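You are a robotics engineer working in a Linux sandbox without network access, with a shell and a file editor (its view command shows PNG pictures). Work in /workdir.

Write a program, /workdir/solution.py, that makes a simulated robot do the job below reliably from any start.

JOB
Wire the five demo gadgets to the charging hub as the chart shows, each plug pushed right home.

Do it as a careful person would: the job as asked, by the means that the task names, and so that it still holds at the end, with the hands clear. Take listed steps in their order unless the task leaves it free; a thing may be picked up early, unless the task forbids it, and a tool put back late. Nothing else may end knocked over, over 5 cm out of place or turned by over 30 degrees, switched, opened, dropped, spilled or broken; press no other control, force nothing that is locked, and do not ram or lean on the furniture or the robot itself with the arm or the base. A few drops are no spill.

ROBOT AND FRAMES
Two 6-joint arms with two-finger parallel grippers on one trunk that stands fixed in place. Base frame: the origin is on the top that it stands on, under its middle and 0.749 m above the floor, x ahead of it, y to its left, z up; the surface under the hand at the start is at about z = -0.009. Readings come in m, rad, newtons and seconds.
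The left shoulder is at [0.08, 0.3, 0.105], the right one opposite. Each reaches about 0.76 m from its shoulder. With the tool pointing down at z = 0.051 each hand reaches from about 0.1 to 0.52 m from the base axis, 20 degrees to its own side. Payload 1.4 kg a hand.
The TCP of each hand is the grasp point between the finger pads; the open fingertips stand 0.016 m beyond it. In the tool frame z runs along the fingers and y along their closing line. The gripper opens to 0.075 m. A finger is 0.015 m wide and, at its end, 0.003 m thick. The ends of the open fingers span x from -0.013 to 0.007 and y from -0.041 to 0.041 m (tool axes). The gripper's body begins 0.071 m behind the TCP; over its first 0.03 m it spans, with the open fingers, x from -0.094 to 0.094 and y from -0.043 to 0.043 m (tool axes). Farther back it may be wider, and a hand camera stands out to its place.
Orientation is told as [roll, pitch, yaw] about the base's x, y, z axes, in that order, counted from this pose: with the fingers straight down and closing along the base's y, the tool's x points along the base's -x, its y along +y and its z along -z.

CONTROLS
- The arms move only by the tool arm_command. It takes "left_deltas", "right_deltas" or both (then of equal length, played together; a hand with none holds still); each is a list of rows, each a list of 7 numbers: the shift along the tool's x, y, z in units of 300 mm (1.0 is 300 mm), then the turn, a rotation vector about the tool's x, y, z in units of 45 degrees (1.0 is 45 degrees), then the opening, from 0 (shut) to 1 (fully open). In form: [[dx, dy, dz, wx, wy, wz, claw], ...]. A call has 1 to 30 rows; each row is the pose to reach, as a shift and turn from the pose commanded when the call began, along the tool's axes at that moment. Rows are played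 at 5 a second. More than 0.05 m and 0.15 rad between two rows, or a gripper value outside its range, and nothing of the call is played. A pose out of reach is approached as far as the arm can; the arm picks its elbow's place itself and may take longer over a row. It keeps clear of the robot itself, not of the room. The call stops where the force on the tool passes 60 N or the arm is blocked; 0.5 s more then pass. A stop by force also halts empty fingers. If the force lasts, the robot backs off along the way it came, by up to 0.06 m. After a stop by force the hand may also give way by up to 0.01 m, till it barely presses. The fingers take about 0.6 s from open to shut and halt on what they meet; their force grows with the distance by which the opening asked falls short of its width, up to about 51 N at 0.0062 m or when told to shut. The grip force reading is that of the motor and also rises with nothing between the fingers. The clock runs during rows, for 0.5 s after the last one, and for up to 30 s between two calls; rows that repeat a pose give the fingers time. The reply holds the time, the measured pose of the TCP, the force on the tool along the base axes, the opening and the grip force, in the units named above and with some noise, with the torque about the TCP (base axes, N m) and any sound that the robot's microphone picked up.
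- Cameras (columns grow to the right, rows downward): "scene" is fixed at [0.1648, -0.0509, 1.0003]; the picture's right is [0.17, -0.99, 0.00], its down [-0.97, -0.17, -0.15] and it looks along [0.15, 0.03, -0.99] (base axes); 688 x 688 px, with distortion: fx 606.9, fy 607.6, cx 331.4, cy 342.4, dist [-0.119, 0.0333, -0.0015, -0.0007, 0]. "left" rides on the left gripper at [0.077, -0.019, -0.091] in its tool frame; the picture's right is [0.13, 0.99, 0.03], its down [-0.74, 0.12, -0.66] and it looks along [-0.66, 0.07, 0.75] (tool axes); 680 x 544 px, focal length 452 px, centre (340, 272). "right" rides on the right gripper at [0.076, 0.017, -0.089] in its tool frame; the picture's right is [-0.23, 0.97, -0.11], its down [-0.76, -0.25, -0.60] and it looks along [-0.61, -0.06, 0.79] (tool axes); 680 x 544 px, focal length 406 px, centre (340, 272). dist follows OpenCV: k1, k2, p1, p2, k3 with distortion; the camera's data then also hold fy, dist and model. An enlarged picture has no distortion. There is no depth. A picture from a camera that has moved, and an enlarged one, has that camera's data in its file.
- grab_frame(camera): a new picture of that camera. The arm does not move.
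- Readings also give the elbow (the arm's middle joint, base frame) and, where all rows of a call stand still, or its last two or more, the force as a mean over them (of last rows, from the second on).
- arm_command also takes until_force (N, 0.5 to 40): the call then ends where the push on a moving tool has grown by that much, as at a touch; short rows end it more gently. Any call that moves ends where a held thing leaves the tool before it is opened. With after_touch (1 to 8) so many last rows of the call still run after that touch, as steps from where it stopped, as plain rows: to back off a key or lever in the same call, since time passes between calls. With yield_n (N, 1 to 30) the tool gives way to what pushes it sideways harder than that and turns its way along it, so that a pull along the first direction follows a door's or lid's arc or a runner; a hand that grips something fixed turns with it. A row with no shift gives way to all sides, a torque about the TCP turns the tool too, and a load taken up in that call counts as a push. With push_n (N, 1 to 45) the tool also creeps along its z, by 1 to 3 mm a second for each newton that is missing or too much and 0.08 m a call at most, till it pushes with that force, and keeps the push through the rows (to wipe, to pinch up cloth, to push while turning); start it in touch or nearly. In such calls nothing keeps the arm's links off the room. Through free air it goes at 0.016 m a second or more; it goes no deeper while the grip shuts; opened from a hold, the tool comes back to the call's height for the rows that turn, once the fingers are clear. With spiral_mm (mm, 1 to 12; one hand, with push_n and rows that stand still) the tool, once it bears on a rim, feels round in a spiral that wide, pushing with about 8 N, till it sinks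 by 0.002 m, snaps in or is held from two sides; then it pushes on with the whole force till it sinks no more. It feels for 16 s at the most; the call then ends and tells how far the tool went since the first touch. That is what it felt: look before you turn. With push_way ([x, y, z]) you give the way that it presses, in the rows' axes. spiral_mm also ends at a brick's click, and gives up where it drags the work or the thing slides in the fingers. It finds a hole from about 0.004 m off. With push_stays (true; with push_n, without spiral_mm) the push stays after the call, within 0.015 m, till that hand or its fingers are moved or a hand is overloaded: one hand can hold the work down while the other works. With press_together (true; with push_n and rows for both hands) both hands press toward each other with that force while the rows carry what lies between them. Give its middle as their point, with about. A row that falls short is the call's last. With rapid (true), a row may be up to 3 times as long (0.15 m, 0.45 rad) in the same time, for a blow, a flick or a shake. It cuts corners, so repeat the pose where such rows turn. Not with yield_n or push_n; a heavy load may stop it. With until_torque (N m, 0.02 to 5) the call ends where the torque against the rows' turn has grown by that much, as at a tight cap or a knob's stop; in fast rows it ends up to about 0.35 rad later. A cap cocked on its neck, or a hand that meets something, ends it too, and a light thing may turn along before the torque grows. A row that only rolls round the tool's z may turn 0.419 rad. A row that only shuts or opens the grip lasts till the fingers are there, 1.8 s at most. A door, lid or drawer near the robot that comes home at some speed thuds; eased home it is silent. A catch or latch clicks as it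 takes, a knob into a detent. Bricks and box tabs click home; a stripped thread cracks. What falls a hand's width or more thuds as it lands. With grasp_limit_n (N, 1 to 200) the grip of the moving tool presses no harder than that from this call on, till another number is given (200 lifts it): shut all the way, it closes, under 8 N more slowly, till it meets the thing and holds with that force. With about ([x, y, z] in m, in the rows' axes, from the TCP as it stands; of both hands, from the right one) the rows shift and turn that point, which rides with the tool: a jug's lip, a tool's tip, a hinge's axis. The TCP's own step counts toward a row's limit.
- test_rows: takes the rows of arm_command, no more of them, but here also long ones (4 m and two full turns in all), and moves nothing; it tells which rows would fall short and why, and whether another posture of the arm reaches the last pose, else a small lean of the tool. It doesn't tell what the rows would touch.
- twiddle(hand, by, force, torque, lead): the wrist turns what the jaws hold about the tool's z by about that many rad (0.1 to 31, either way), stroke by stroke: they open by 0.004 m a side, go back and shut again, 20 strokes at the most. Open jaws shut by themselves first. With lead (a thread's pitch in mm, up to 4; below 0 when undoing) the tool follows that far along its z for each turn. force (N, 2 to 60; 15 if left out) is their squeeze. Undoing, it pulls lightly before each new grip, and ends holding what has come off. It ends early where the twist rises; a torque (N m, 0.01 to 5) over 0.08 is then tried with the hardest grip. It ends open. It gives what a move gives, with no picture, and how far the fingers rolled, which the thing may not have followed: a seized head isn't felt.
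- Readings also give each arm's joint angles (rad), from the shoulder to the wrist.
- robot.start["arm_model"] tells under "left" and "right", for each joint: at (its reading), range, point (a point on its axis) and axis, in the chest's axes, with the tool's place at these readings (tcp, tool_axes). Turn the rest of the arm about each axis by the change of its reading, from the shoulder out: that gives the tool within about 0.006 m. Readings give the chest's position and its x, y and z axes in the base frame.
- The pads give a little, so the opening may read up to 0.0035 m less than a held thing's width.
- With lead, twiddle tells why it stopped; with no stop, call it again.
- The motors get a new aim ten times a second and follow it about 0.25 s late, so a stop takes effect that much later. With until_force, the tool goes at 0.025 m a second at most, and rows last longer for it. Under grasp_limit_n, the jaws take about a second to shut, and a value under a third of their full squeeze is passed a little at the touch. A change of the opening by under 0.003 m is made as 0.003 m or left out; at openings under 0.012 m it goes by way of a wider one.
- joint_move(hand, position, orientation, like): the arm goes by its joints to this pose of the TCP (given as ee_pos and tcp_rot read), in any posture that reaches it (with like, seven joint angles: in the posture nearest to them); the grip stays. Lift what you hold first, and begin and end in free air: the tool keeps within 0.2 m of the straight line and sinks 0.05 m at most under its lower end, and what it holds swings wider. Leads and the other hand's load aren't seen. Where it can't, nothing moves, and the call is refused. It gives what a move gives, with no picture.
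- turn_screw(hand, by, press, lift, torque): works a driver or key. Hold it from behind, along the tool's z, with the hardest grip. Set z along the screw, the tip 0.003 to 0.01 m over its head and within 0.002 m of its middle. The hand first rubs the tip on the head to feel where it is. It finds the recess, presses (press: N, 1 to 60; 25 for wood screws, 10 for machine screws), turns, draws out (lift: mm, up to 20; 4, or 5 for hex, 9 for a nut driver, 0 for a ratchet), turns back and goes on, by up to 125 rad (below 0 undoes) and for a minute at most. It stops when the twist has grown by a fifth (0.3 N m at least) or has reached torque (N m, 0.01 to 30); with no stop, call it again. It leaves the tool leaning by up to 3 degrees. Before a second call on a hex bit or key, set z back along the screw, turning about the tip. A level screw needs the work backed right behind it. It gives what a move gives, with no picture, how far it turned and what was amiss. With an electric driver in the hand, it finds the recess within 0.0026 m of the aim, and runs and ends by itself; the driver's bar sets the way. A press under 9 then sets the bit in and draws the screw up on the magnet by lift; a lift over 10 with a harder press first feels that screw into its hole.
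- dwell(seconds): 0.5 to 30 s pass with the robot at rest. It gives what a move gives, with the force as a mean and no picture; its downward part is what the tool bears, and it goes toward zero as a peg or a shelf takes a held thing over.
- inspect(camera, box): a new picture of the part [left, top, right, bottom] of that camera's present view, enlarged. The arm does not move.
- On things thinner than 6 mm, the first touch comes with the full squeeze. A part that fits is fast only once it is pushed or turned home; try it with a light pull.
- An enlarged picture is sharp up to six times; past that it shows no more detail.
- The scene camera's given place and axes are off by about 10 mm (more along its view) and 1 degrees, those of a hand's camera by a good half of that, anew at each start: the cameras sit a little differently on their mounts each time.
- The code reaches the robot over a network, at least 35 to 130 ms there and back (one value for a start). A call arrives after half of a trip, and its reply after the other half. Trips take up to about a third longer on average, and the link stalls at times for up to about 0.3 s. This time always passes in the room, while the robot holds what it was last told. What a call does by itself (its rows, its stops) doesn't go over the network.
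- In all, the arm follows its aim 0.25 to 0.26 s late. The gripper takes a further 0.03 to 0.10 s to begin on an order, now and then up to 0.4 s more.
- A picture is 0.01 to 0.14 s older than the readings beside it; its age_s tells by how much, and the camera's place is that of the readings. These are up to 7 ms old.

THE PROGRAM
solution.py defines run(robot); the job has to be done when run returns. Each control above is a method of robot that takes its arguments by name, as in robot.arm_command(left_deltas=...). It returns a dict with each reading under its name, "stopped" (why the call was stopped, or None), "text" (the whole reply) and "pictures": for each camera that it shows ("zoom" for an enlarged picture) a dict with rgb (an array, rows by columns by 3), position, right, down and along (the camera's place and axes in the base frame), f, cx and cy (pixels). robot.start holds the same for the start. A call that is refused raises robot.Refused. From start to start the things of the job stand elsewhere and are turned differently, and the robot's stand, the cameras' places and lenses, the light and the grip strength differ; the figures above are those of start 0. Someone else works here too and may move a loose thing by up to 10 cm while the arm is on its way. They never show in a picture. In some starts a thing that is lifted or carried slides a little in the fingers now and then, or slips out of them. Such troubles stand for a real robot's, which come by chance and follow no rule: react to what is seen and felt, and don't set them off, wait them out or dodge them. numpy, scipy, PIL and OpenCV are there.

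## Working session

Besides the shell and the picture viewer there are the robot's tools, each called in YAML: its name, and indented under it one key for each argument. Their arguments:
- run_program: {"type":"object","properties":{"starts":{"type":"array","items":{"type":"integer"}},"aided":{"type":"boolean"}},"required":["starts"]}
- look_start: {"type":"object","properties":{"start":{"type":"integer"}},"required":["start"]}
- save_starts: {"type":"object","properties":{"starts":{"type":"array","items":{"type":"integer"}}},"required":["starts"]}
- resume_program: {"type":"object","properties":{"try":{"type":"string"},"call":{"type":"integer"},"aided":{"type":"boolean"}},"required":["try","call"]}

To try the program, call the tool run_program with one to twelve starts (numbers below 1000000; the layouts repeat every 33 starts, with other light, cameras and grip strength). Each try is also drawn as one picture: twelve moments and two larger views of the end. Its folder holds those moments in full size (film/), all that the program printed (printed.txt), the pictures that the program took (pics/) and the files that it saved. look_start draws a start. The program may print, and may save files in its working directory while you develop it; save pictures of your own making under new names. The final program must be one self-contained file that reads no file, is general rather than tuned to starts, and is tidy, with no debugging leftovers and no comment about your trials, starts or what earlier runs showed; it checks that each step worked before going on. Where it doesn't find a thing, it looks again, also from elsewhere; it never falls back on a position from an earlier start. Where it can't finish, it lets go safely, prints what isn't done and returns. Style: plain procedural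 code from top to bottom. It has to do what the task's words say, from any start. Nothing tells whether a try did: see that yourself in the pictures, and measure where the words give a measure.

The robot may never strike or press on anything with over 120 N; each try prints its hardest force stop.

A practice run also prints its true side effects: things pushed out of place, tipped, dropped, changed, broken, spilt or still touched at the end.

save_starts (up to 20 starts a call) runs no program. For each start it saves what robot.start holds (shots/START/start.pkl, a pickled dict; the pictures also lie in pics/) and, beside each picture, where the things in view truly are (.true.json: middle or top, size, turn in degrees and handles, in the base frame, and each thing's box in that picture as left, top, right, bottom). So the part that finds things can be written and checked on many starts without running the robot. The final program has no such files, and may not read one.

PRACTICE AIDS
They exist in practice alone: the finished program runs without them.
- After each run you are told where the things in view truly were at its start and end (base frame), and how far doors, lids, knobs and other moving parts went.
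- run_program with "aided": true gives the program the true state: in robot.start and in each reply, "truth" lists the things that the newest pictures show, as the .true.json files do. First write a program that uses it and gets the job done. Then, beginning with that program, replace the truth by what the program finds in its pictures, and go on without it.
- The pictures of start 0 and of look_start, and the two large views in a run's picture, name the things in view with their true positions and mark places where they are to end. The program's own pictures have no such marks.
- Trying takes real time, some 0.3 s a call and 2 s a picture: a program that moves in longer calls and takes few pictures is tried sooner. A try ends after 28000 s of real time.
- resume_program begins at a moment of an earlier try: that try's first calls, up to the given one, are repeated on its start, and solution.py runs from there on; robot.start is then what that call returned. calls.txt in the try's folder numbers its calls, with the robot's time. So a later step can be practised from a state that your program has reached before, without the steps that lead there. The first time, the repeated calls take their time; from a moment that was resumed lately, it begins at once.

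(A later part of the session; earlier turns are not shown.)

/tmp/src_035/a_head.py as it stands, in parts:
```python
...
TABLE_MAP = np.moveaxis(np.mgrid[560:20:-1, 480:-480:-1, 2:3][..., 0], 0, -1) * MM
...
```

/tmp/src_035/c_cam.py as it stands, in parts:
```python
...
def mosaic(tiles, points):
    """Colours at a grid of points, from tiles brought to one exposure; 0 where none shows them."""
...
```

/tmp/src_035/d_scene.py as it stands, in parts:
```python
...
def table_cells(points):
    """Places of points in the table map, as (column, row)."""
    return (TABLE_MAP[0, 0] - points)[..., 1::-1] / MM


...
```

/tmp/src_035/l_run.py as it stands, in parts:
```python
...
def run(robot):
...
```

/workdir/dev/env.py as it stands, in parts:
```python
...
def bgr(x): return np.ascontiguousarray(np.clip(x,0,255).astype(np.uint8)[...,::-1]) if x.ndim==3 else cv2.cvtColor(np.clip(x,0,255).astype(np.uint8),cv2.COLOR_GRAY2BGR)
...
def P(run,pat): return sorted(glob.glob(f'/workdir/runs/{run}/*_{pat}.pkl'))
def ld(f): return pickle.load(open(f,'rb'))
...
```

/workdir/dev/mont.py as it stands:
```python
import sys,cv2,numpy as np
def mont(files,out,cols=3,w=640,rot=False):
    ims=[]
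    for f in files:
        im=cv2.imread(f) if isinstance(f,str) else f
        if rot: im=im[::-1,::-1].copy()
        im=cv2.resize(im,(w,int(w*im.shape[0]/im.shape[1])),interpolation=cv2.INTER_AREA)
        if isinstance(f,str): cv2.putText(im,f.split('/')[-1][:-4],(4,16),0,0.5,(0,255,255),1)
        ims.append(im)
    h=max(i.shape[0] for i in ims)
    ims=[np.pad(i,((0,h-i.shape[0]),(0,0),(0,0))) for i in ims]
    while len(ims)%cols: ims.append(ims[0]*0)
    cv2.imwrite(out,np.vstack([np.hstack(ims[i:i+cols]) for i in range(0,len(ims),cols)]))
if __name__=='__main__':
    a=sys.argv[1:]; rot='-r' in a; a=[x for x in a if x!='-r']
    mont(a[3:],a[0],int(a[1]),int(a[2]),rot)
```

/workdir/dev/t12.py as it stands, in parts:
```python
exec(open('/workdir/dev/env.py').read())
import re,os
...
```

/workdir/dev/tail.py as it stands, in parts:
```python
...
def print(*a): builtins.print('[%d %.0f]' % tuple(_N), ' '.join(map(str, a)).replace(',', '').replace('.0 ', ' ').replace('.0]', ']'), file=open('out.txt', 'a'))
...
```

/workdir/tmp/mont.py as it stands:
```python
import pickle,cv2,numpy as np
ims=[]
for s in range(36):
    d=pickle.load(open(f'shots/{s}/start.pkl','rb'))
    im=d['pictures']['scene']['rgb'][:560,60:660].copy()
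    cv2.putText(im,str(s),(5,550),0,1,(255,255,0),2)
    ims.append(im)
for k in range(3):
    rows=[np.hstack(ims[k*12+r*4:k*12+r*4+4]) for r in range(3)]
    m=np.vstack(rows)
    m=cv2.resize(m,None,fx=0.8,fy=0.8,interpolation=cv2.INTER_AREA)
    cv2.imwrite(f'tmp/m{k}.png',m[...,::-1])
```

View /tmp/v.png

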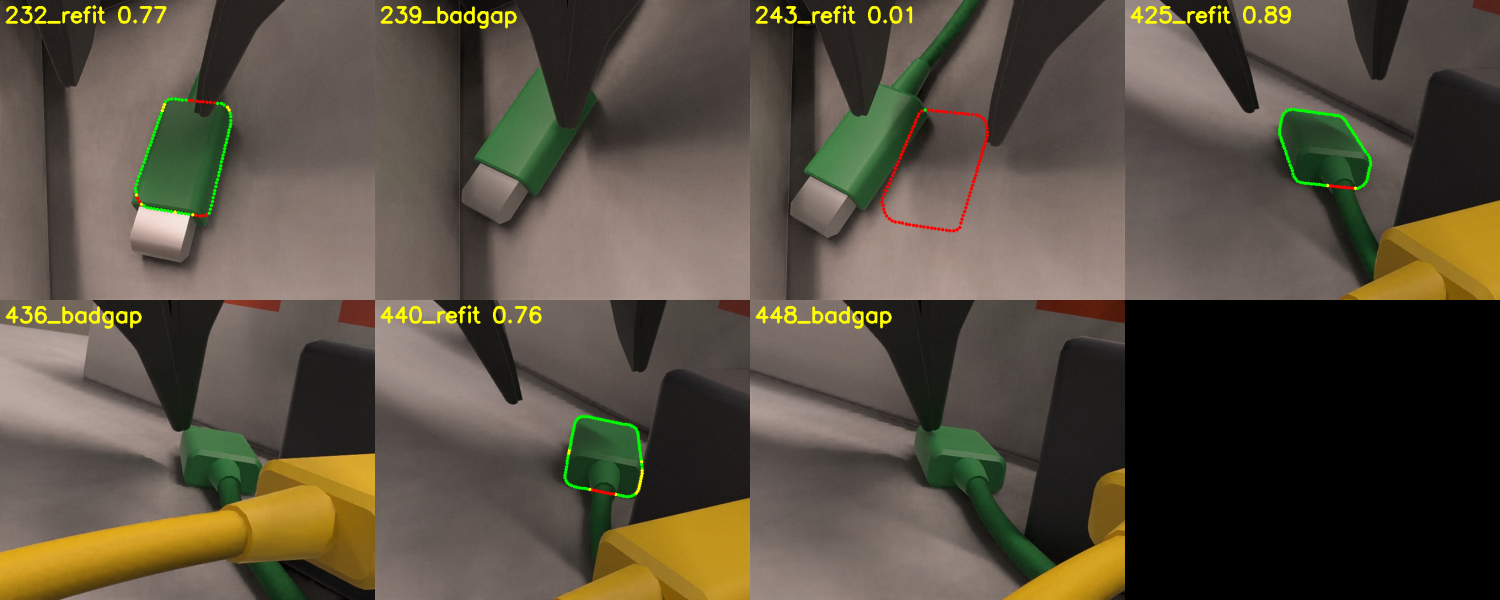

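```bash
cd /workdir && cat > dev/t16.py <<'E'
import glob,re
for f in sorted(glob.glob('runs/0[23][0-9]_start*/out.txt')):
    if int(f[5:8])<28: continue
    blocks=open(f).read().split('] JOB ')[1:]
    for b in blocks:
        head=b.split('\n')[0]
        m=re.search(r"\('(shift|drag)' '(\w+)' [\d.]+ \[(.*?)\]",head)
        s=re.search(r"spot \[(.*?)\] \[(.*?)\] ([\d.]+)",b)
        if not m or not s: continue
        roll=float(s.group(2).split()[0])
        if 9<abs(roll)<27 and 'round' not in head.split()[1]:
            ev=re.findall(r"(gap odd [\d.]+|  gap [\d.]+|lay flat|STOPPED|gap edge|out of reach)",b)
            low=re.findall(r"lower .* \[[-\d. ]+ ([-\d.]+)\] [-\d.]+\n",b)
            print(f[5:-8],head.split()[:2],m.group(1),m.group(3),roll,low[:1],[e.strip() for e in ev])
E
python3 dev/t16.py
```

```text
028_start5 ['yellow', 'large'] shift 0 -20 0 -22.0 ['-2.2'] []
029_start0 ['purple', 'small'] shift 0 0 0 24.0 ['5.2'] ['lay flat']
029_start0 ['purple', 'small'] shift 0 -20 0 22.0 ['2.3'] ['lay flat']
029_start0 ['purple', 'small'] shift 0 0 0 23.0 ['4.9'] ['lay flat']
029_start0 ['purple', 'small'] shift 0 -20 0 22.0 ['2.5'] ['lay flat']
029_start0 ['purple', 'small'] shift 0 -20 0 21.0 ['2.3'] ['lay flat']
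029_start2 ['purple', 'small'] shift 0 0 0 11.0 ['2.6'] ['lay flat']
029_start5 ['red', 'small'] shift 0 -20 0 19.0 ['21.2'] ['gap 0.0', 'gap 0.0', 'gap 0.0']
031_start0 ['yellow', 'large'] shift 0 0 180 13.0 ['7.8'] ['lay flat', 'STOPPED']
031_start14 ['blue', 'large'] shift 0 0 180 18.0 ['5.9'] ['gap 0.0']
031_start14 ['red', 'large'] shift 0 -38 0 -18.0 ['2.1'] ['STOPPED', 'STOPPED', 'lay flat']
031_start2 ['blue', 'small'] shift 0 0 0 -18.0 ['4.7'] ['lay flat']
031_start2 ['red', 'small'] shift 0 -38 0 20.0 ['3.6'] ['lay flat']
031_start21 ['purple', 'small'] shift 0 0 180 -13.0 ['7'] ['lay flat']
031_start27 ['yellow', 'large'] shift 59 -0 170 11.0 ['-0.2'] ['lay flat']
031_start27 ['purple', 'large'] shift 0 0 0 -12.0 ['3.4'] ['lay flat']
031_start27 ['green', 'large'] shift 0 -38 0 -10.0 ['1.6'] ['lay flat']
031_start27 ['red', 'large'] shift 0 -38 0 19.0 [] []
031_start27 ['purple', 'small'] shift 0 -20 0 17.0 ['-1.7'] ['lay flat']
031_start29 ['purple', 'small'] shift 0 -20 0 17.0 ['1.4'] ['lay flat']
031_start29 ['purple', 'small'] shift 31 -0 177 12.0 ['2.4'] ['lay flat']
031_start29 ['purple', 'small'] shift 0 -20 0 13.0 ['0.6'] ['lay flat']
031_start29 ['purple', 'small'] shift 31 -0 177 12.0 ['1.9'] ['lay flat']
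031_start31 ['green', 'large'] shift 0 0 0 21.0 ['6.3'] ['lay flat']
031_start31 ['purple', 'small'] shift 0 -20 0 12.0 ['-0.7'] ['lay flat']
031_start5 ['purple', 'small'] shift 0 0 180 -14.0 [] ['out of reach']
031_start5 ['purple', 'small'] shift 0 0 180 -15.0 [] ['out of reach']
031_start5 ['purple', 'small'] shift 0 0 180 -13.0 ['16.8'] ['gap edge', 'lay flat']
032_start27 ['yellow', 'large'] shift 59 -0 170 11.0 ['-0.3'] ['lay flat']
032_start27 ['green', 'large'] shift 0 -38 0 -10.0 ['1.3'] ['lay flat']
032_start27 ['red', 'large'] drag 0 -38 0 20.0 ['2.7'] []
032_start27 ['red', 'small'] shift 0 0 0 -16.0 ['5.6'] ['lay flat']
032_start31 ['green', 'large'] shift 0 0 0 21.0 ['6.1'] ['gap odd 7.3', 'lay flat']
032_start4 ['purple', 'small'] shift 0 0 0 20.0 ['11.6'] ['gap 0.0', 'lay flat']
032_start4 ['purple', 'small'] shift 0 -38 0 17.0 ['2.6'] ['lay flat']
032_start6 ['blue', 'large'] shift 0 0 0 19.0 ['5.6'] ['lay flat', 'STOPPED']
032_start7 ['yellow', 'large'] drag 0 -38 0 -11.0 ['-1.8'] []
032_start7 ['purple', 'small'] shift 0 0 0 -20.0 ['4.6'] ['lay flat']
032_start8 ['green', 'large'] shift 31 -0 177 13.0 ['1.1'] ['lay flat']
033_start1 ['green', 'large'] shift 59 -0 170 12.0 ['1.3'] ['lay flat']
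033_start10 ['blue', 'large'] shift 0 -38 0 21.0 ['3.3'] ['STOPPED', 'gap 0.0', 'gap 0.0', 'gap 0.0']
033_start13 ['blue', 'large'] shift 0 -20 0 13.0 ['3.6'] ['lay flat']
033_start13 ['yellow', 'large'] shift 0 -20 0 -26.0 ['3.4'] ['lay flat']
033_start19 ['purple', 'small'] shift 0 0 0 -19.0 ['5.3'] ['gap 0.0', 'gap 0.0']
033_start20 ['purple', 'small'] shift 0 -20 0 22.0 ['3.2'] ['lay flat']
033_start23 ['green', 'large'] shift 0 -38 0 16.0 ['0.8'] ['lay flat']
033_start3 ['blue', 'small'] shift 31 -0 177 -10.0 ['2.1'] ['lay flat']
033_start3 ['purple', 'small'] shift 0 0 0 26.0 ['3.8'] ['lay flat']
033_start3 ['purple', 'small'] shift 0 -38 0 20.0 ['0.6'] ['gap 2.4', 'gap 2.4', 'gap 2.4', 'STOPPED']
033_start3 ['purple', 'large'] shift 0 -38 0 16.0 ['1'] ['lay flat']
033_start3 ['purple', 'small'] shift 0 -20 0 -19.0 ['2.5'] ['lay flat']
033_start3 ['purple', 'small'] shift 0 0 180 19.0 ['1.1'] ['gap odd 9.6', 'lay flat']
033_start9 ['purple', 'small'] shift 0 -20 0 -11.0 ['2.1'] ['lay flat']
033_start9 ['yellow', 'large'] shift 0 0 180 14.0 ['5.3'] ['gap odd 6.8', 'lay flat']
033_start9 ['blue', 'small'] shift 0 -38 0 12.0 ['1.6'] ['lay flat']
035_start2 ['blue', 'small'] shift 0 0 0 -20.0 ['5.2'] ['lay flat']
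035_start2 ['purple', 'small'] shift 0 -38 0 12.0 ['13.9'] ['gap 0.0', 'lay flat']
035_start20 ['purple', 'small'] drag 0 0 180 13.0 ['0.9'] []
035_start20 ['purple', 'small'] shift 0 -38 0 -25.0 ['1.9'] ['lay flat']
035_start24 ['green', 'large'] shift 0 0 180 11.0 ['6'] ['STOPPED', 'gap 0.0']
035_start24 ['green', 'large'] shift 0 0 180 12.0 ['6.4'] ['gap 0.0']
035_start24 ['green', 'large'] shift 0 -38 0 22.0 ['3.2'] ['gap 0.0', 'gap 0.0', 'gap 0.0']
035_start24 ['blue', 'large'] shift 31 -0 177 19.0 ['-0.4'] ['lay flat']
035_start26 ['red', 'small'] shift 0 -38 0 19.0 ['3'] ['lay flat']
035_start27 ['yellow', 'large'] shift 59 -0 170 10.0 ['1.6'] ['lay flat']
035_start27 ['purple', 'small'] shift 0 -38 0 -14.0 ['1.2'] ['lay flat', 'STOPPED']
035_start27 ['purple', 'small'] shift 0 -20 0 -13.0 ['-1'] ['lay flat']
035_start27 ['red', 'large'] drag 0 -38 0 22.0 ['2.3'] []
035_start27 ['red', 'large'] shift 0 -38 0 -10.0 ['0.5'] ['lay flat']
035_start27 ['green', 'large'] shift 0 -38 0 -20.0 ['3.4'] ['gap 0.0', 'gap 0.0', 'gap 0.0']
035_start28 ['purple', 'large'] shift 0 0 0 22.0 ['5.9'] ['gap 0.0', 'gap 0.0', 'STOPPED', 'gap 0.0']
035_start28 ['purple', 'large'] shift 0 0 0 22.0 ['6.6'] ['gap 0.0', 'gap 0.0', 'STOPPED', 'gap odd 9.9', 'lay flat']
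035_start3 ['blue', 'small'] shift 31 -0 177 -10.0 ['2.8'] ['lay flat']
035_start30 ['yellow', 'large'] shift 0 0 0 14.0 ['4.3'] ['lay flat']
035_start30 ['red', 'large'] shift 0 -20 0 -10.0 ['1.7'] ['lay flat']
035_start32 ['yellow', 'large'] shift 0 0 0 11.0 ['3.9'] ['lay flat']
035_start32 ['yellow', 'large'] drag 31 -0 177 21.0 ['-0.9'] []
035_start32 ['red', 'large'] shift 0 0 0 14.0 ['3.9'] ['lay flat']
035_start32 ['purple', 'small'] shift 31 -0 177 11.0 ['1.2'] ['lay flat']
035_start32 ['red', 'large'] shift 0 -20 0 -13.0 [] []
035_start7 ['yellow', 'large'] drag 0 -20 0 -15.0 ['-2.3'] []
035_start7 ['green', 'large'] shift 0 -20 0 13.0 ['4.4'] ['gap 0.0', 'lay flat']
```

```bash
cd /workdir && python3 dev/t4.py 035_start24 150 177 207 035_start28 116
```

```text
24 150 yl 1.4< rl 5.5< gl -2.5<bp bs 3.9<g ps 1.6<b => g ('shift', 'left', 2.17, -21.0) 1.0
24 177 yl 1.4< rl 5.5< gl -4.4<bp bs 3.8<g ps 1.5<b => g ('tug', 'right', 4.08, 0.0) 0.8
24 207 yl 1.4< rl 5.5< gl -4.4<bp bs 3.8<g ps 1.5<b => g ('tug', 'left', 4.72, -12.0) 1.6
28 116 yl 4.0<b rl 5.5< gl -0.7<p bl 1.0< pl -3.2< ps -2.1< => p ('shift', 'left', 2.68, -21.0) 0.6
```

View /tmp/v.png

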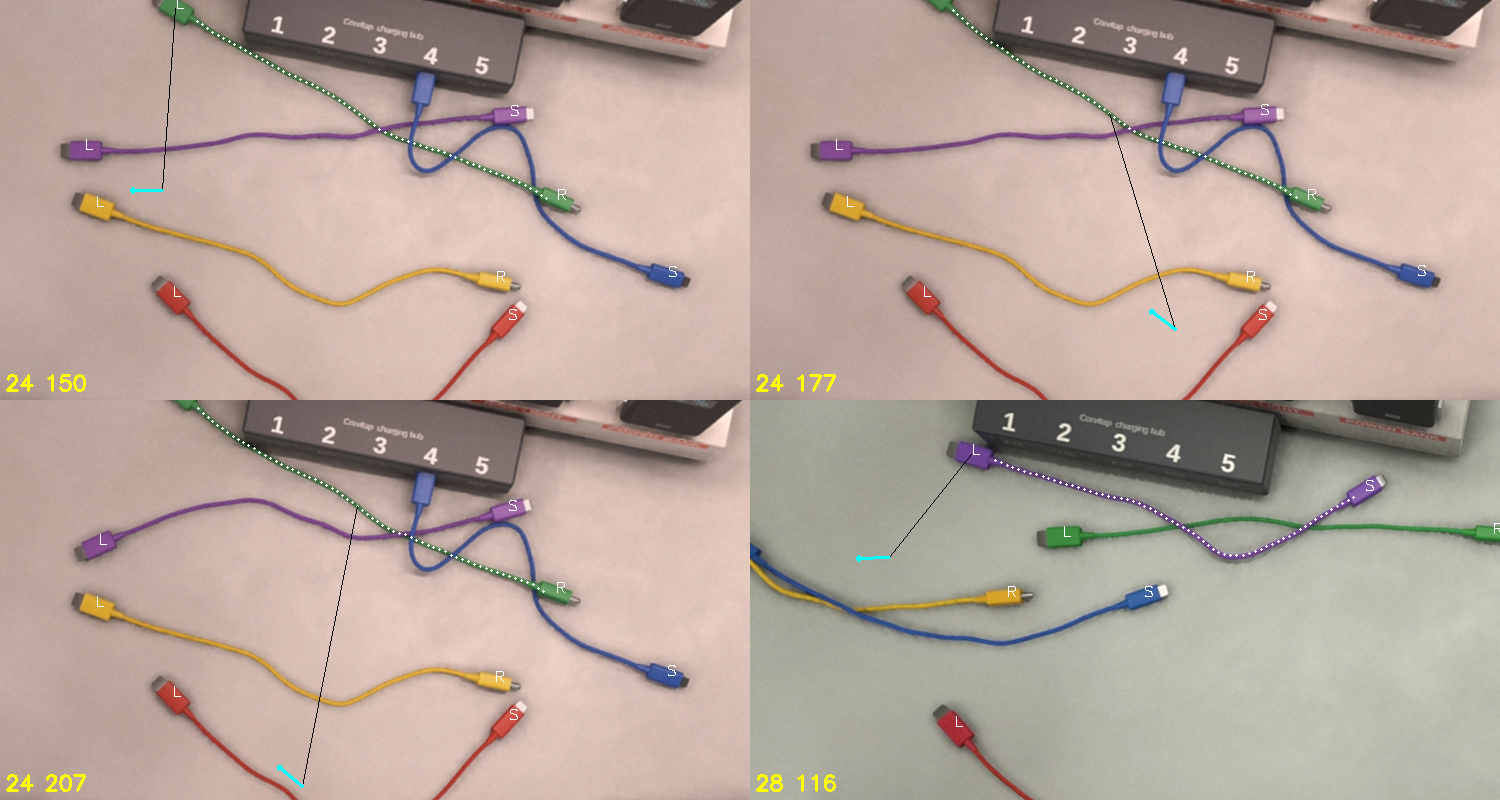

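```bash
cd /workdir && cat > dev/seq.py <<'E'
"""seq.py RUN n ... : overhead pictures only"""
exec(open('/workdir/dev/env.py').read())
ims=[];cols=3
for a in sys.argv[1:]:
    if 'start' in a: run=a; continue
    if a[0]=='c': cols=int(a[1:]); continue
    f=[f for f in P(run,'table') if int(f.split('/')[-1][:4])<=int(a)][-1]; w=ld(f)
    im=bgr(mosaic(w['tiles'],TABLE_MAP)); c=table_cells(w['rig']['origin']).astype(int)
    im=np.pad(im,((100,100),(100,100),(0,0)))[c[1]+40:c[1]+400,c[0]+100-280:c[0]+100+280].copy()
    cv2.putText(im,run[9:]+' '+a,(5,350),0,0.7,(0,255,255),2); W=1500//cols; ims.append(cv2.resize(im,(W,W*360//560),interpolation=cv2.INTER_AREA))
ims+=[ims[0]*0]*(-len(ims)%cols); cv2.imwrite('/tmp/v.png',np.vstack([np.hstack(ims[i:i+cols]) for i in range(0,len(ims),cols)]))
E
grep "JOB blue" runs/035_start2/out.txt | cut -c1-190; grep "JOB blue" runs/035_start5/out.txt | cut -c1-190; python3 dev/seq.py 035_start2 $(grep "JOB blue" runs/035_start2/out.txt | sed 's/^\[\([0-9]*\).*/\1/' | head -12) c4
```

```text
[86 94] JOB blue small turn 0 ([363 -362] -94 13 1.7) truth ([371 -363 -3] -93 90) ('shift' 'right' 1.82 [0 0 0] ([259 -340] -124.0))
[341 390] JOB blue large turn 0 ([260 -51] 136 15.2 1.67) truth ([266 -50 -3] 137 90) ('plug in' 'right' 0.46 [0 -29 0] None)
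[382 445] JOB blue small turn 1 ([269 -327] -119 11.9 1.71) truth ([277 -326 -1] -119 90) ('shift' 'right' 2.14 [0 0 0] ([264 -195] 10.0))
[429 482] JOB blue small turn 2 ([153 -32] 175 9.6 1.2) truth ([179 -31 -2] 171 90) ('tug' 'left' 2.56 [0 -20 0] ([229 -23] -96.0))
[452 508] JOB blue small turn 3 ([168 -38] -4 11.3 1.58) truth ([168 -37 -1] 177 90) ('shift' 'right' 2.45 [0 0 0] ([207 -18] 110.0))
[490 543] JOB blue small turn 4 ([191 -88] 34 9.9 1.65) truth ([193 -89 -1] 25 90) ('shift' 'right' 1.26 [0 -20 0] ([208 -23] 105.0))
[522 577] JOB blue small turn 5 ([189 -71] 33 10.9 1.67) truth ([191 -71 -1] 34 90) ('plug in' 'right' 0.04 [0 -43 0] None)
[533 588] JOB blue small turn 6 ([189 -71] 34 11 1.68) truth ([191 -71 -1] 34 90) ('shift' 'left' 1.5 [0 0 0] ([250 -45] 37.0))
[571 622] JOB blue small turn 7 ([222 -27] 6 8.5 1.53) truth ([222 -26 -1] -174 90) ('shift' 'right' 1.16 [0 -20 0] ([209 -23] 110.0))
[603 659] JOB blue small turn 8 ([229 -30] 26 12.7 1.67) truth ([230 -30 -1] -153 90) ('plug in' 'right' 0 [0 -43 0] None)
[629 682] JOB blue small turn 9 ([204 -50] 29 10.3 1.65) truth ([205 -51 -1] -151 90) ('shift' 'right' 1.23 [0 -20 0] ([253 -27] 75.0))
[922 1015] JOB blue small turn 10 ([157 -93] 28 11.8 1.68) truth ([158 -94 -1] -151 90) ('plug in' 'right' 0.09 [0 -43 0] None)
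[937 1026] JOB blue small turn 11 ([157 -93] 28 11.8 1.68) truth ([158 -94 -1] -151 90) ('shift' 'right' 1.27 [0 -20 0] ([184 -21] 109.0))
[1079 1194] JOB blue small turn 12 ([186 -46] -163 0 0.0) truth ([223 -39 -3] -170 90) ('tug' 'right' 3.94 [0 0 0] ([265 -46] 148.0))
[1107 1228] JOB blue small turn 13 ([259 -46] -30 0 0.0) truth ([259 -38 -3] 160 90) ('tug' 'right' 3.95 [0 0 0] ([189 -10] -41.0))
[349 379] JOB blue large turn 0 ([199 62] 87 15.3 1.7) truth ([191 54 2] 87 90) ('plug in' 'right' 0 [0 -36 0] None)
[393 435] JOB blue small turn 0 ([187 -260] -85 9.5 1.57) truth ([173 -262 4] -87 90) ('plug in' 'left' 2.7 [0 -43 0] None)
[403 450] JOB blue small turn 1 ([187 -260] -86 9.5 1.57) truth ([173 -262 4] -87 90) ('shift' 'right' 2.74 [0 0 180] ([238 -218] 139.0))
[434 485] JOB blue small turn 2 ([261 -149] -67 9.7 1.59) truth ([248 -153 4] -68 90) ('shift' 'right' 2.26 [0 0 0] ([233 -213] -54.0))
[465 520] JOB blue small turn 3 ([240 9] 88 9.2 1.6) truth ([230 -2 4] -93 90) ('shift' 'right' 1.26 [0 -20 0] ([253 75] 76.0))
[499 558] JOB blue small turn 4 ([224 99] 96 13.2 1.66) truth ([215 88 8] -92 62) ('plug in' 'right' 0 [0 -43 0] None)
[564 621] JOB blue small turn 5 ([232 96] 92 13.1 1.67) truth ([223 85 8] -97 62) ('plug in' 'right' 0.8 [0 -43 0] None)
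[641 694] JOB blue small turn 6 ([259 88] 78 13 1.67) truth ([250 77 8] -110 63) ('plug in' 'right' 0 [0 -43 0] None)
[718 768] JOB blue small turn 7 ([260 63] 87 12.3 1.68) truth ([250 51 9] -115 67) ('plug in' 'right' 0.8 [0 -43 0] None)
[855 892] JOB blue small turn 8 ([330 28] 74 10.9 1.64) truth ([317 14 8] 170 74) ('tug' 'right' 3.58 [0 -20 0] ([186 -40] 15.0))
[888 916] JOB blue small turn 9 ([330 28] 73 10.9 1.65) truth ([317 14 8] 166 74) ('tug' 'left' 3.97 [0 -20 0] ([186 -40] 16.0))
[918 954] JOB blue small turn 10 ([266 22] 68 9.3 1.45) truth ([254 10 5] 156 85) ('shift' 'right' 1.37 [0 -20 0] ([131 23] 90.0))
[954 990] JOB blue small turn 11 ([238 35] 87 9.4 1.48) truth ([228 24 5] 175 87) ('shift' 'right' 1.35 [0 -20 0] ([129 23] 77.0))
[1356 1489] JOB blue small turn 12 ([307 84] 60 12.3 1.69) truth ([296 71 4] -121 89) ('plug in' 'right' 1.7 [0 -43 0] None)
[1374 1500] JOB blue small turn 13 ([307 84] 61 12.3 1.69) truth ([296 71 4] -121 89) ('tug' 'left' 2.91 [0 -20 0] ([162 -52] 16.0))
```

View /tmp/v.png

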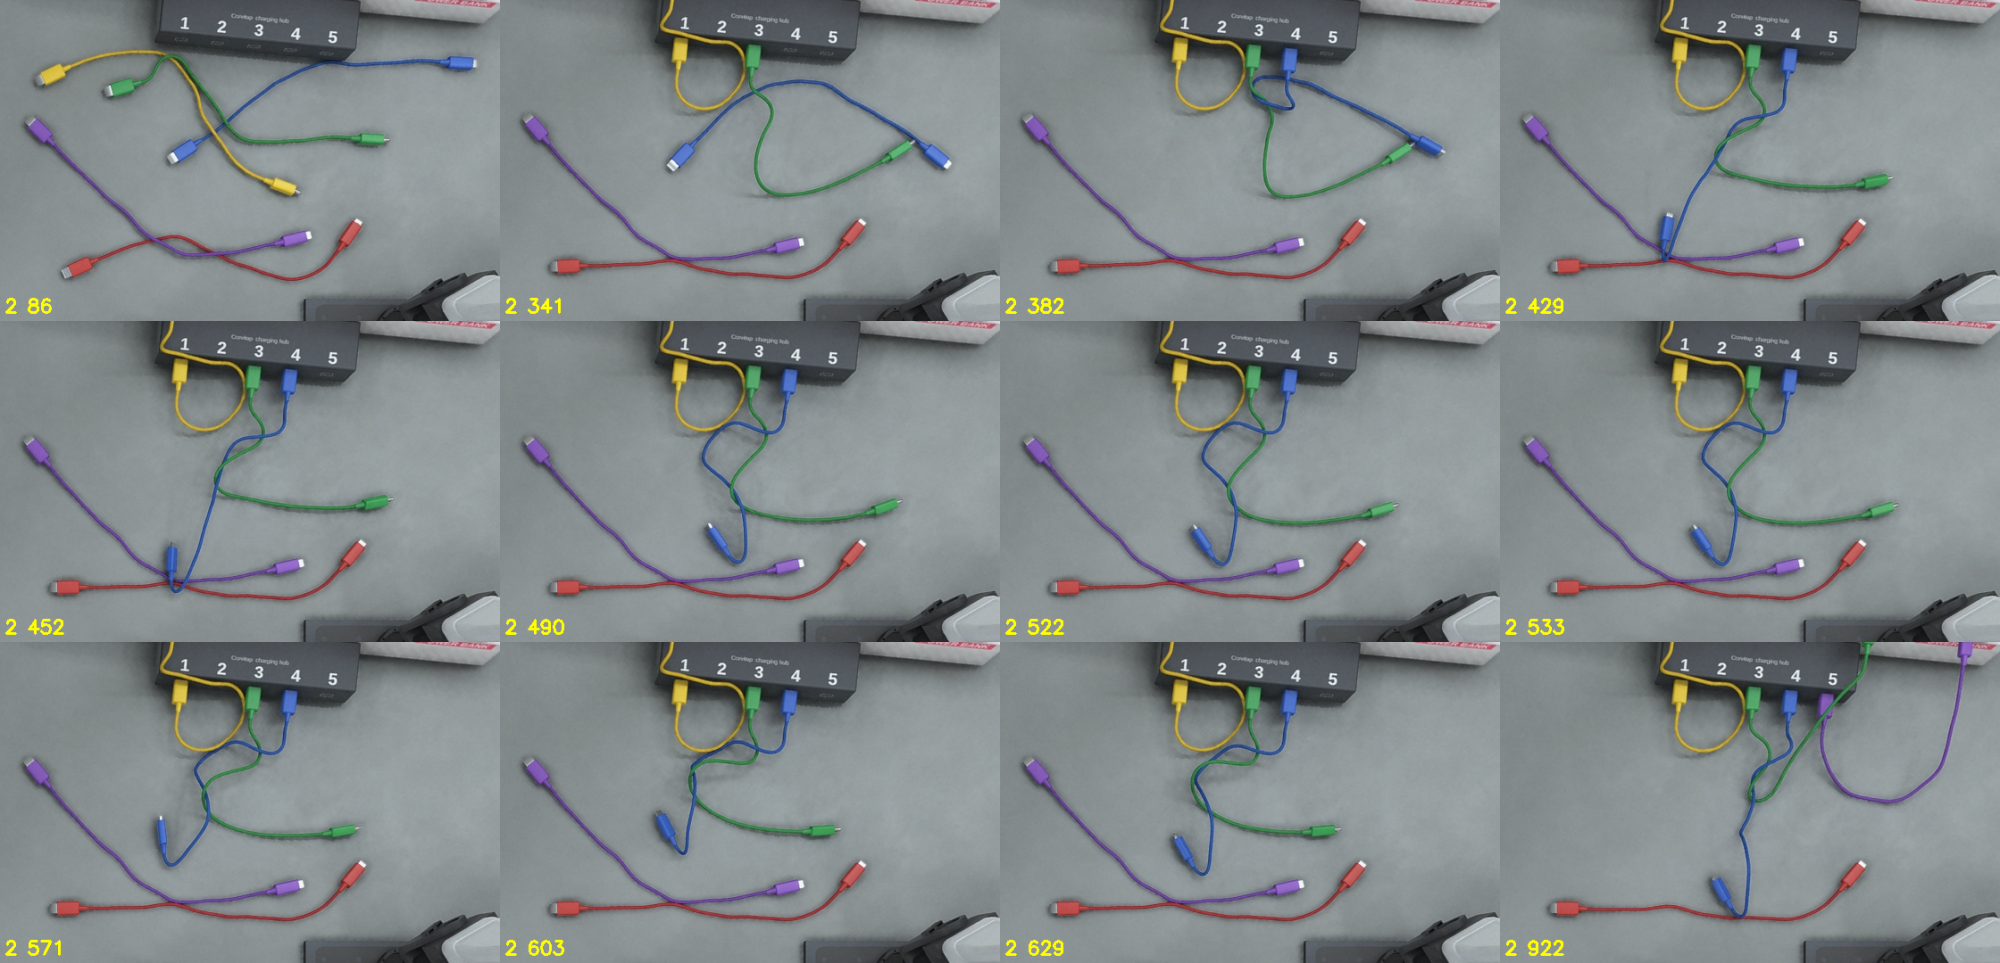

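```bash
cd /workdir && grep "JOB red" runs/035_start32/out.txt | cut -c1-190; sed -i 's/^ims=\[\];cols=3/ims=[];cols=int(([a[1:] for a in sys.argv if a[0]=="c"]+[3])[0])/' dev/seq.py; python3 dev/seq.py 035_start32 $(grep "JOB red" runs/035_start32/out.txt | sed 's/^\[\([0-9]*\).*/\1/' | awk 'NR!=4 && NR!=12 && NR!=18 && NR!=21 && NR!=25' | head -24) c4
```

```text
[363 395] JOB red large turn 0 ([218 287] 94 15.5 1.7) truth ([219 281 -6] 92 90) ('shift' 'left' 2.91 [0 0 0] ([145 56] -85.0))
[398 432] JOB red large turn 1 ([144 92] -65 13.1 1.68) truth ([143 87 -1] -76 84) ('shift' 'left' 1.27 [0 -20 0] ([157 14] -85.0))
[431 466] JOB red small turn 0 ([295 101] -66 12.8 1.71) truth ([294 98 -4] 114 90) ('shift' 'left' 2.41 [0 -20 0] ([250 43] -65.0))
[463 500] JOB red large turn 2 ([170 30] -35 14.4 1.68) truth ([168 25 -1] -43 84) ('plug in' 'left' 0 [0 -36 0] None)
[477 512] JOB red large turn 3 ([170 30] -35 14.4 1.68) truth ([168 25 -1] -43 84) ('shift' 'left' 1.17 [0 -20 0] ([157 14] -85.0))
[512 547] JOB red small turn 1 ([154 36] -63 13 1.67) truth ([267 54 -3] 86 90) ('shift' 'left' 1.17 [0 -20 0] ([157 18] -85.0))
[585 638] JOB red small turn 2 ([215 191] 13 -0.5 1.13) truth ([267 54 -3] 86 90) ('shift' 'left' 1.42 [0 -20 0] ([223 34] -45.0))
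[600 649] JOB red small turn 3 ([270 58] -91 0 0.0) truth ([267 54 -3] 86 90) ('tug' 'left' 4.6 [0 0 0] ([169 125] -103.0))
[808 898] JOB red small turn 4 ([156 77] -103 13.4 1.35) truth ([156 70 -3] 78 89) ('plug in' 'left' 0.01 [0 -43 0] None)
[889 982] JOB red small turn 5 ([174 66] -97 12.4 1.65) truth ([174 63 -3] 83 90) ('shift' 'left' 1.21 [0 -20 0] ([181 25] -85.0))
[921 1019] JOB red small turn 6 ([182 21] -89 12.6 1.61) truth ([182 17 -3] 93 88) ('plug in' 'left' 0 [0 -43 0] None)
[933 1034] JOB red small turn 7 ([182 21] -89 12.7 1.61) truth ([182 17 -3] 93 88) ('shift' 'left' 1.18 [0 -20 0] ([187 0] -85.0))
[1005 1113] JOB red small turn 8 ([161 99] 177 -0.7 1.06) truth ([185 0 12] 72 97) ('shift' 'right' 1.84 [0 0 180] ([189 -117] 95.0))
[1017 1130] JOB red small turn 9 ([180 5] -118 0 0.0) truth ([185 0 12] 72 97) ('tug' 'left' 2.62 [0 -20 0] ([184 89] -106.0))
[1128 1276] JOB red small turn 10 ([203 60] -21 12.6 1.49) truth ([201 55 -4] 160 90) ('tug' 'left' 2.56 [0 -20 0] ([123 89] -21.0))
[1156 1305] JOB red small turn 11 ([164 96] 16 12.4 1.69) truth ([160 89 -3] -163 89) ('shift' 'left' 1.33 [0 0 0] ([177 118] -5.0))
[1187 1338] JOB red small turn 12 ([176 121] 0 11.6 1.68) truth ([172 115 -3] 178 90) ('plug in' 'left' 0 [0 -43 0] None)
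[1199 1349] JOB red small turn 13 ([176 121] -0 11.6 1.68) truth ([172 115 -3] 178 90) ('shift' 'left' 1.31 [0 -20 0] ([220 128] 15.0))
[1238 1382] JOB red large turn 4 ([245 -13] 49 15.8 1.56) truth ([244 -20 -1] 41 81) ('tug' 'right' 2.68 [0 -20 0] ([157 -100] 9.0))
[1271 1412] JOB red large turn 5 ([194 -72] 41 12.3 1.64) truth ([192 -79 -1] 29 85) ('plug in' 'right' 0.96 [0 -29 0] None)
[1285 1423] JOB red large turn 6 ([194 -72] 41 12.4 1.64) truth ([192 -79 -1] 29 85) ('shift' 'right' 1.19 [0 -20 0] ([210 -102] -45.0))
[1317 1457] JOB red large turn 7 ([286 -101] 0 12.2 1.66) truth ([283 -108 -1] -10 85) ('shift' 'right' 1.18 [0 -20 0] ([287 -111] -5.0))
[1352 1490] JOB red large turn 8 ([216 86] 51 9.4 1.48) truth ([288 -145 -1] 21 85) ('tug' 'right' 2.59 [0 -20 0] ([146 1] 49.0))
[1379 1521] JOB red large turn 9 ([172 35] 41 13.1 1.7) truth ([289 -146 -1] 27 86) ('plug in' 'right' 1.16 [0 -29 0] None)
[1390 1535] JOB red large turn 10 ([172 35] 40 13 1.7) truth ([289 -146 -1] 27 86) ('shift' 'right' 1.17 [0 -20 0] ([168 58] 75.0))
[1400 1549] JOB red large turn 11 ([291 -138] 37 11.1 1.61) truth ([289 -146 -1] 27 86) ('shift' 'right' 1.16 [0 -20 0] ([294 -133] -25.0))
[1441 1582] JOB red large turn 12 ([289 -125] 19 11.7 1.62) truth ([286 -133 -1] 8 86) ('shift' 'left' 1.7 [0 -20 0] ([264 -114] -45.0))
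```

View /tmp/v.png

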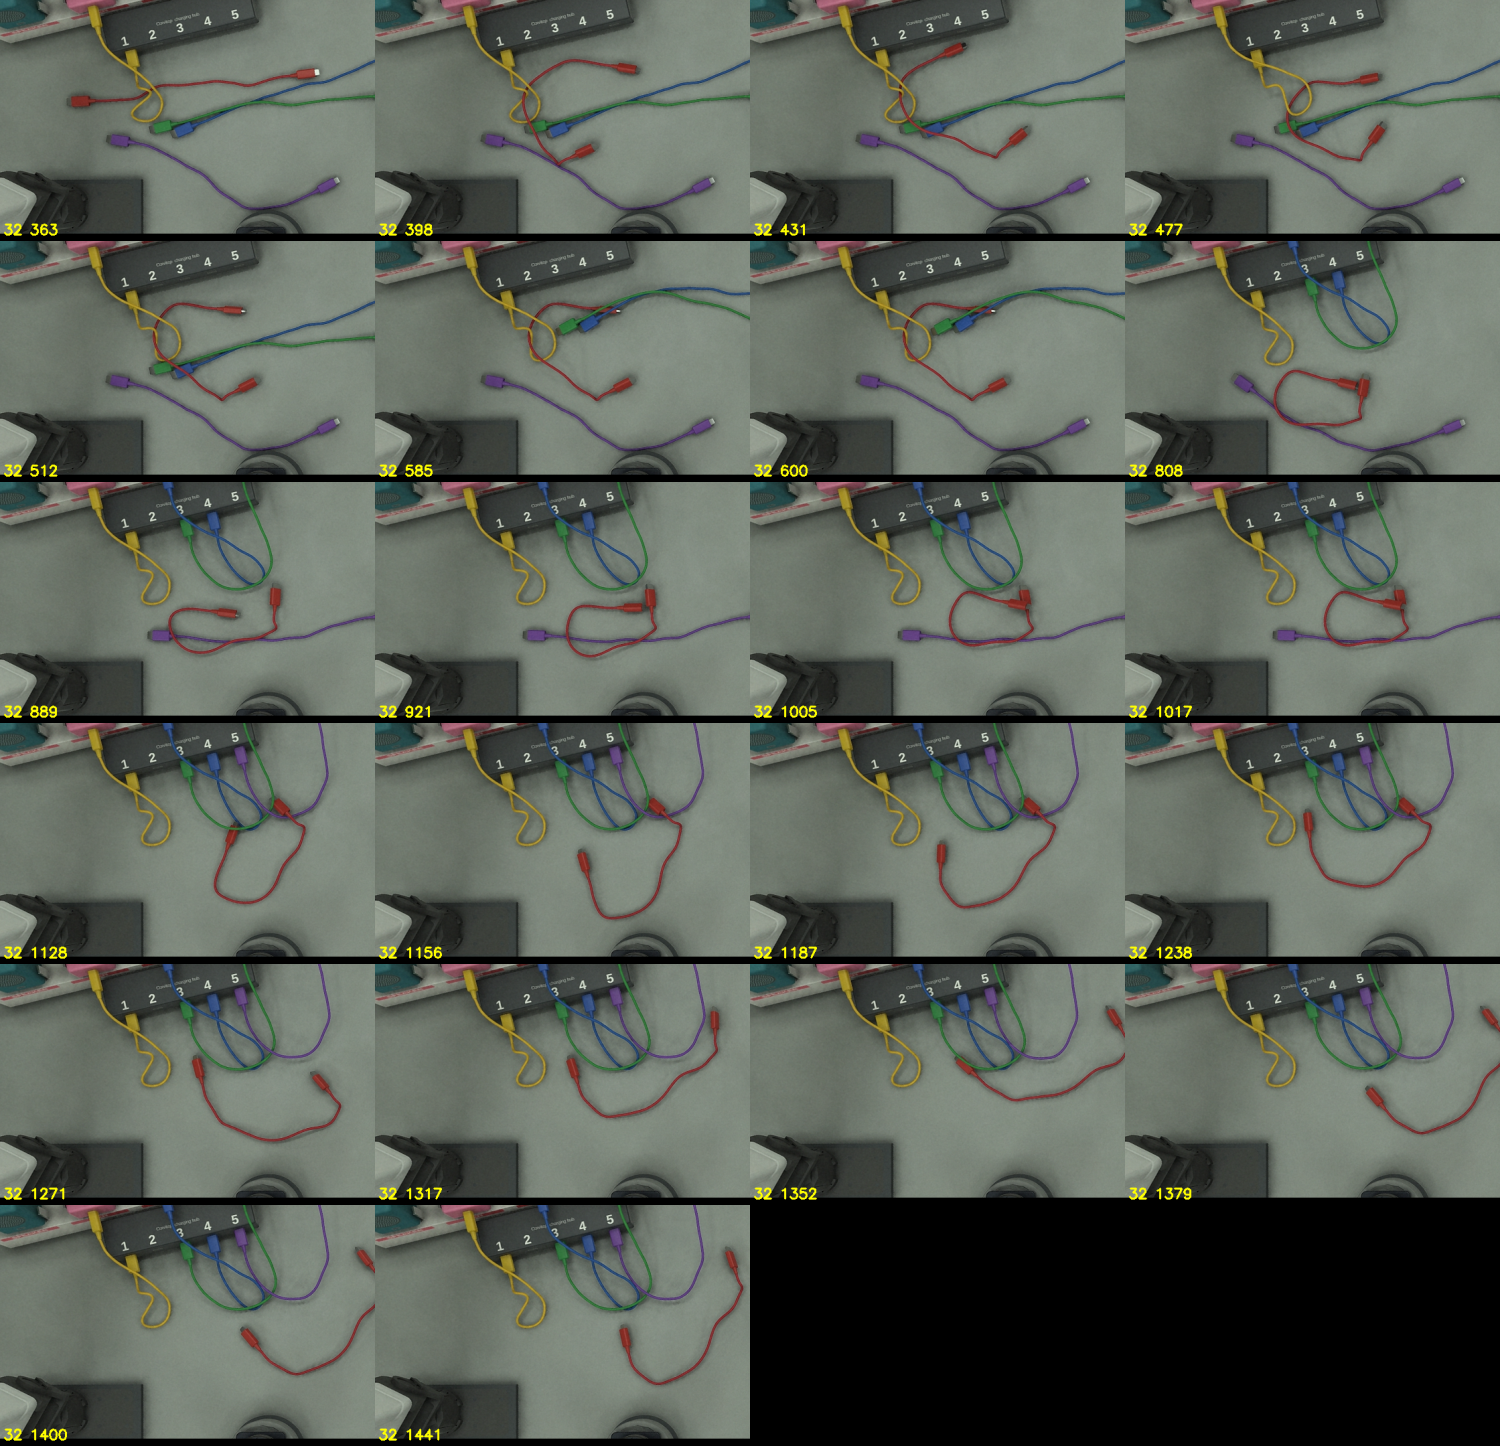

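```bash
cd /workdir && cat build.sh; ls dev | tr '\n' ' '; cat dev/env.py dev/ed.py; ls -t dev/exp* 2>/dev/null | head -3; cat src/f_hand.py | head -90
```

```text
#!/bin/bash
# usage: build.sh [experiment]  -> dev build
python3 - "$@" <<'P'
import glob,sys
fs=sorted(glob.glob('/workdir/src/*.py'))+['/workdir/dev/'+x+'.py' for x in sys.argv[1:]]+['/workdir/dev/tail.py']
s='\n\n\n'.join(open(f).read().strip('\n') for f in fs)+'\n'
compile(s,'solution.py','exec'); open('/workdir/solution.py','w').write(s)
P
base.py brief.py cal.py e1.py e10.py e11.py e12.py e13.py e14.py e15.py e16.py e2.py e3.py e30.py e31.py e4.py e5.py e6.py e7.py e8.py e9.py ed.py ends.py env.py ins.py kin.py mock.py mont.py ref.pkl roll.py seq.py sum.py t1.py t10.py t11.py t12.py t13.py t14.py t15.py t16.py t2.py t3.py t4.py t9.py tail.py v.py vis0.py import glob,pickle,sys,json,time
for f in sorted(glob.glob('/workdir/src/*.py')): exec(compile(open(f).read(),f,'exec'))
sys.path.insert(0,'/workdir/dev')
from mont import mont
np.set_printoptions(precision=4,suppress=True,linewidth=200)
def mm(v, d=1): return np.round(np.asarray(v,float) * 1000, d).tolist()
def dg(v, d=1): return np.round(np.degrees(v), d).tolist()
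def dump(*a): pass
S17=[0,2,5,7,11,14,18,21,25,27,29,31]
def D17(s): return pickle.load(open(f'/workdir/runs/017_start{s}/D.pkl','rb'))
def bgr(x): return np.ascontiguousarray(np.clip(x,0,255).astype(np.uint8)[...,::-1]) if x.ndim==3 else cv2.cvtColor(np.clip(x,0,255).astype(np.uint8),cv2.COLOR_GRAY2BGR)
def loadpic(run,n):
    f=glob.glob(f'/workdir/runs/{run}/pics/{n:03d}_*.png')[0]
    d={k:(np.array(v) if isinstance(v,list) else v) for k,v in json.load(open(f[:-4]+'.json')).items()}
    d['rgb']=cv2.imread(f)[...,::-1].copy(); return d
def gridlines(im,rows,cols,st=20):
    im=bgr(im); tol=abs(rows[1]-rows[0])*600
    for v in range(-600,600,st):
        i=np.argmin(abs(rows*1000-v))
        if abs(rows[i]*1000-v)<tol: im[i,::4]=(0,255,255); cv2.putText(im,str(v),(0,int(i)-2),0,0.4,(0,0,255),1)
        j=np.argmin(abs(cols*1000-v))
        if abs(cols[j]*1000-v)<tol: im[::4,j]=(0,255,255); cv2.putText(im,str(v),(int(j)+1,10),0,0.35,(0,0,255),1)
    return im
def sub(f,a,b):
    f='/workdir/src/'+f if '/' not in f else f
    s=open(f).read(); assert s.count(a)==1,(f,a,s.count(a)); open(f,'w').write(s.replace(a,b,1))
def arms0(s=0):
    class Rb: start=pickle.load(open(f'/workdir/shots/{s}/start.pkl','rb'))
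    return [make_arm(Rb,n) for n in('left','right')]
def P(run,pat): return sorted(glob.glob(f'/workdir/runs/{run}/*_{pat}.pkl'))
def ld(f): return pickle.load(open(f,'rb'))
def drawfit(pic,label=''):
    im=bgr(pic['rgb'])
    if isinstance(pic.get('dbg'),tuple) and len(pic['dbg'])==4:
        px,tg,cl,g=pic['dbg']
        for a,c,e in zip(px,cl,g): cv2.circle(im,tuple(np.round(a).astype(int).tolist()),3,(0,255,0) if c and abs(e)<0.25 else (0,255,255) if c else (0,0,255),-1)
    elif isinstance(pic.get('dbg'),tuple):
        for a in project(pic,pic['dbg'][0]): cv2.circle(im,tuple(np.round(a).astype(int).tolist()),2,(0,0,255),-1)
    im=im[::-1,::-1].copy(); cv2.putText(im,label,(8,40),0,1.3,(0,255,255),3); return im
def between(f,a,b,new):
    f='/workdir/src/'+f; s=open(f).read(); i=s.index(a); j=s.index(b,i) if b else len(s); open(f,'w').write(s[:i]+new+s[j:])
K,J,H,A,L=('/workdir/src/'+x+'.py' for x in ('k_act','j_plan','h_motion','a_head','l_run'))
def rep(f,a,b):
    s=open(f).read(); assert s.count(a)==1,(s.count(a),a); open(f,'w').write(s.replace(a,b))
def redef(f,name,new):
    s=open(f).read(); i=s.index('def '+name+'('); j=s.find('\n\n\n',i); j=len(s) if j<0 else j
    open(f,'w').write(s[:i]+new.strip('\n')+s[j:]+('\n' if j==len(s) else ''))
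def body_points(size):
    """Corners of a plug's body: a bevelled box with rounded long edges, about its middle."""
    length, width, height, radius = size[:4]
    angles = np.concatenate([np.linspace(k * 90, k * 90 + 90, 5) for k in range(4)]) * DEG
    corners = np.repeat([[1, 1], [-1, 1], [-1, -1], [1, -1]], 5, axis=0) * (np.array([width, height]) / 2 - radius)
    ways = np.column_stack([np.cos(angles), np.sin(angles)])
    rings = ((0, 0.4 * radius), (0.4 * radius, 0), (length - 0.15 * radius, 0), (length, 0.15 * radius))
    return np.vstack([np.column_stack([np.full(20, x - length / 2), corners + (radius - cut) * ways]) for x, cut in rings])


def outline(picture, body, p, R):
    """Evenly spaced points of the body's outline (plug frame) and the outward direction at each (picture)."""
    pixels = project(picture, p + body @ R.T)
    order = cv2.convexHull(pixels.astype(np.float32), returnPoints=False)[:, 0]
    order = np.r_[order, order[0]]
    edges = np.diff(pixels[order], axis=0)
    run = np.r_[0, np.cumsum(np.linalg.norm(edges, axis=1))]
    where = np.interp((np.arange(100) + 0.5) / 100 * run[-1], run, np.arange(len(run)))
    k, share = where.astype(int), (where % 1)[:, None]
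    return body[order[k]] * (1 - share) + body[order[k + 1]] * share, unit(edges[k][:, ::-1] * [1, -1])


def colour_edges(image, mask, pixels, normals, reach):
    """How far along each normal the colour ends, and whether it clearly does."""
    steps = np.arange(-reach - 4, reach + 5)
    cover = sample(mask, pixels[:, None] + normals[:, None] * steps[:, None])
    k = np.cumsum(cover - 0.5, axis=1)[:, 4:-5].argmax(1) + 4
    near = np.take_along_axis(cover, k[:, None] + np.arange(-3, 5), axis=1)
    clear = (near[:, :3].mean(1) > 0.55) & (near[:, -3:].mean(1) < 0.45)
    shift = steps[k] + 0.5
    colours = sample(image, pixels[:, None] + normals[:, None] * (shift[:, None] + np.arange(-5, 4))[..., None])
    inner, outer = colours[:, :2].mean(1, keepdims=True), colours[:, -2:].mean(1, keepdims=True)
    shares = ((colours - outer) * (inner - outer)).sum(2) / (((inner - outer) ** 2).sum(2) + 1)
    shift += np.clip(shares, 0, 1).sum(1) - 5.5
    found = pixels + normals * shift[:, None]
    return shift, clear & ((found > 5) & (found < np.array(mask.shape[::-1]) - 6)).all(1)


def fit_outline(picture, mask, reaches, size, start, prior, spread, hidden=None):
    """Pose of a plug from its outline, and the share of the outline that agrees.

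    The prior pose holds within the spread: three lengths and three angles along the prior's own axes.
    Where the hidden mask is set, only the plug's rear end can be seen.
    """
    image, body = picture["rgb"].astype(np.float32), body_points(size)
    per_mm = picture["f"] * MM / ((start[0] - picture["position"]) @ picture["along"])
    x = np.r_[prior[1].T @ (start[0] - prior[0]), turn_vector(prior[1].T @ start[1])] / spread

    def pose(x):
        return prior[0] + prior[1] @ (x * spread)[:3], prior[1] @ turn((x * spread)[3:])

    def gaps(x):
        p, R = pose(x)
        return ((project(picture, p + points @ R.T) - targets) * normals).sum(1) / per_mm

    def misfit(x, slack):
        errors = gaps(x)[clear] / slack
        return np.r_[errors / np.sqrt(1 + errors ** 2 / 2), x]

    for reach in reaches:
        p, R = pose(x)
        points, normals = outline(picture, body, p, R)
        pixels = project(picture, p + points @ R.T)
        shift, clear = colour_edges(image, mask, pixels, normals, int(reach * per_mm) + 1)
        if hidden is not None:
            clear &= (sample(hidden, pixels[None])[0] == 0) | (points[:, 0] < 1.5 * MM - size[0] / 2)
        targets = pixels + normals * shift[:, None]
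        x = x + optimize.least_squares(lambda change: misfit(x + change, 0.3 * reach), np.zeros(6), max_nfev=15).x
    picture["dbg"] = pixels, targets, clear, gaps(x)  # DEV
    return (*pose(x), np.mean(clear & (np.abs(gaps(x)) < 0.25)))


def fit_plug(picture, hue, *details):
    """The best of the fits from far and from near, with and without the plug's glow on the things beside it."""
    mask, faintest = (colour_masks(picture["rgb"], [hue], palest)[0] for palest in (0.13, 0.07))
    chroma = np.ptp(cv2.GaussianBlur(picture["rgb"], (0, 0), 1), axis=2).astype(np.float32)
    chroma /= np.percentile(np.r_[chroma[mask > 0.9], 1], 75) + 1
    gloss = np.ones((int(0.02 * picture["f"]) * 2 + 1, 1))
    body = np.minimum(cv2.morphologyEx(mask * np.clip(8 * chroma - 1.5, 0, 1), cv2.MORPH_CLOSE, gloss), faintest)
    fits = [fit_outline(picture, each, FIT_REACHES[first:], *details) for each in (body, mask) for first in (0, 3)]
    k = np.argmax([fit[2] for fit in fits]); fit_outline(picture, (body, mask)[k // 2], FIT_REACHES[3 * (k % 2):], *details)  # DEV
    return max(fits, key=lambda fit: fit[2])


def thickest_spot(picture, mask, crossing, expected, radius):
    """Where a plug-sized patch of the colour lies near the expected place, at that place's distance."""
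    distance = np.linalg.norm(expected - picture["position"])
    per_m = picture["f"] / distance
    joined = cv2.morphologyEx(mask, cv2.MORPH_CLOSE, np.ones((int(0.0035 * per_m) * 2 + 1,) * 2))
    solid = (mask > 0.5) | ((joined > 0.5) & (cv2.dilate(crossing, np.ones((7, 7))) > 0.5))
```

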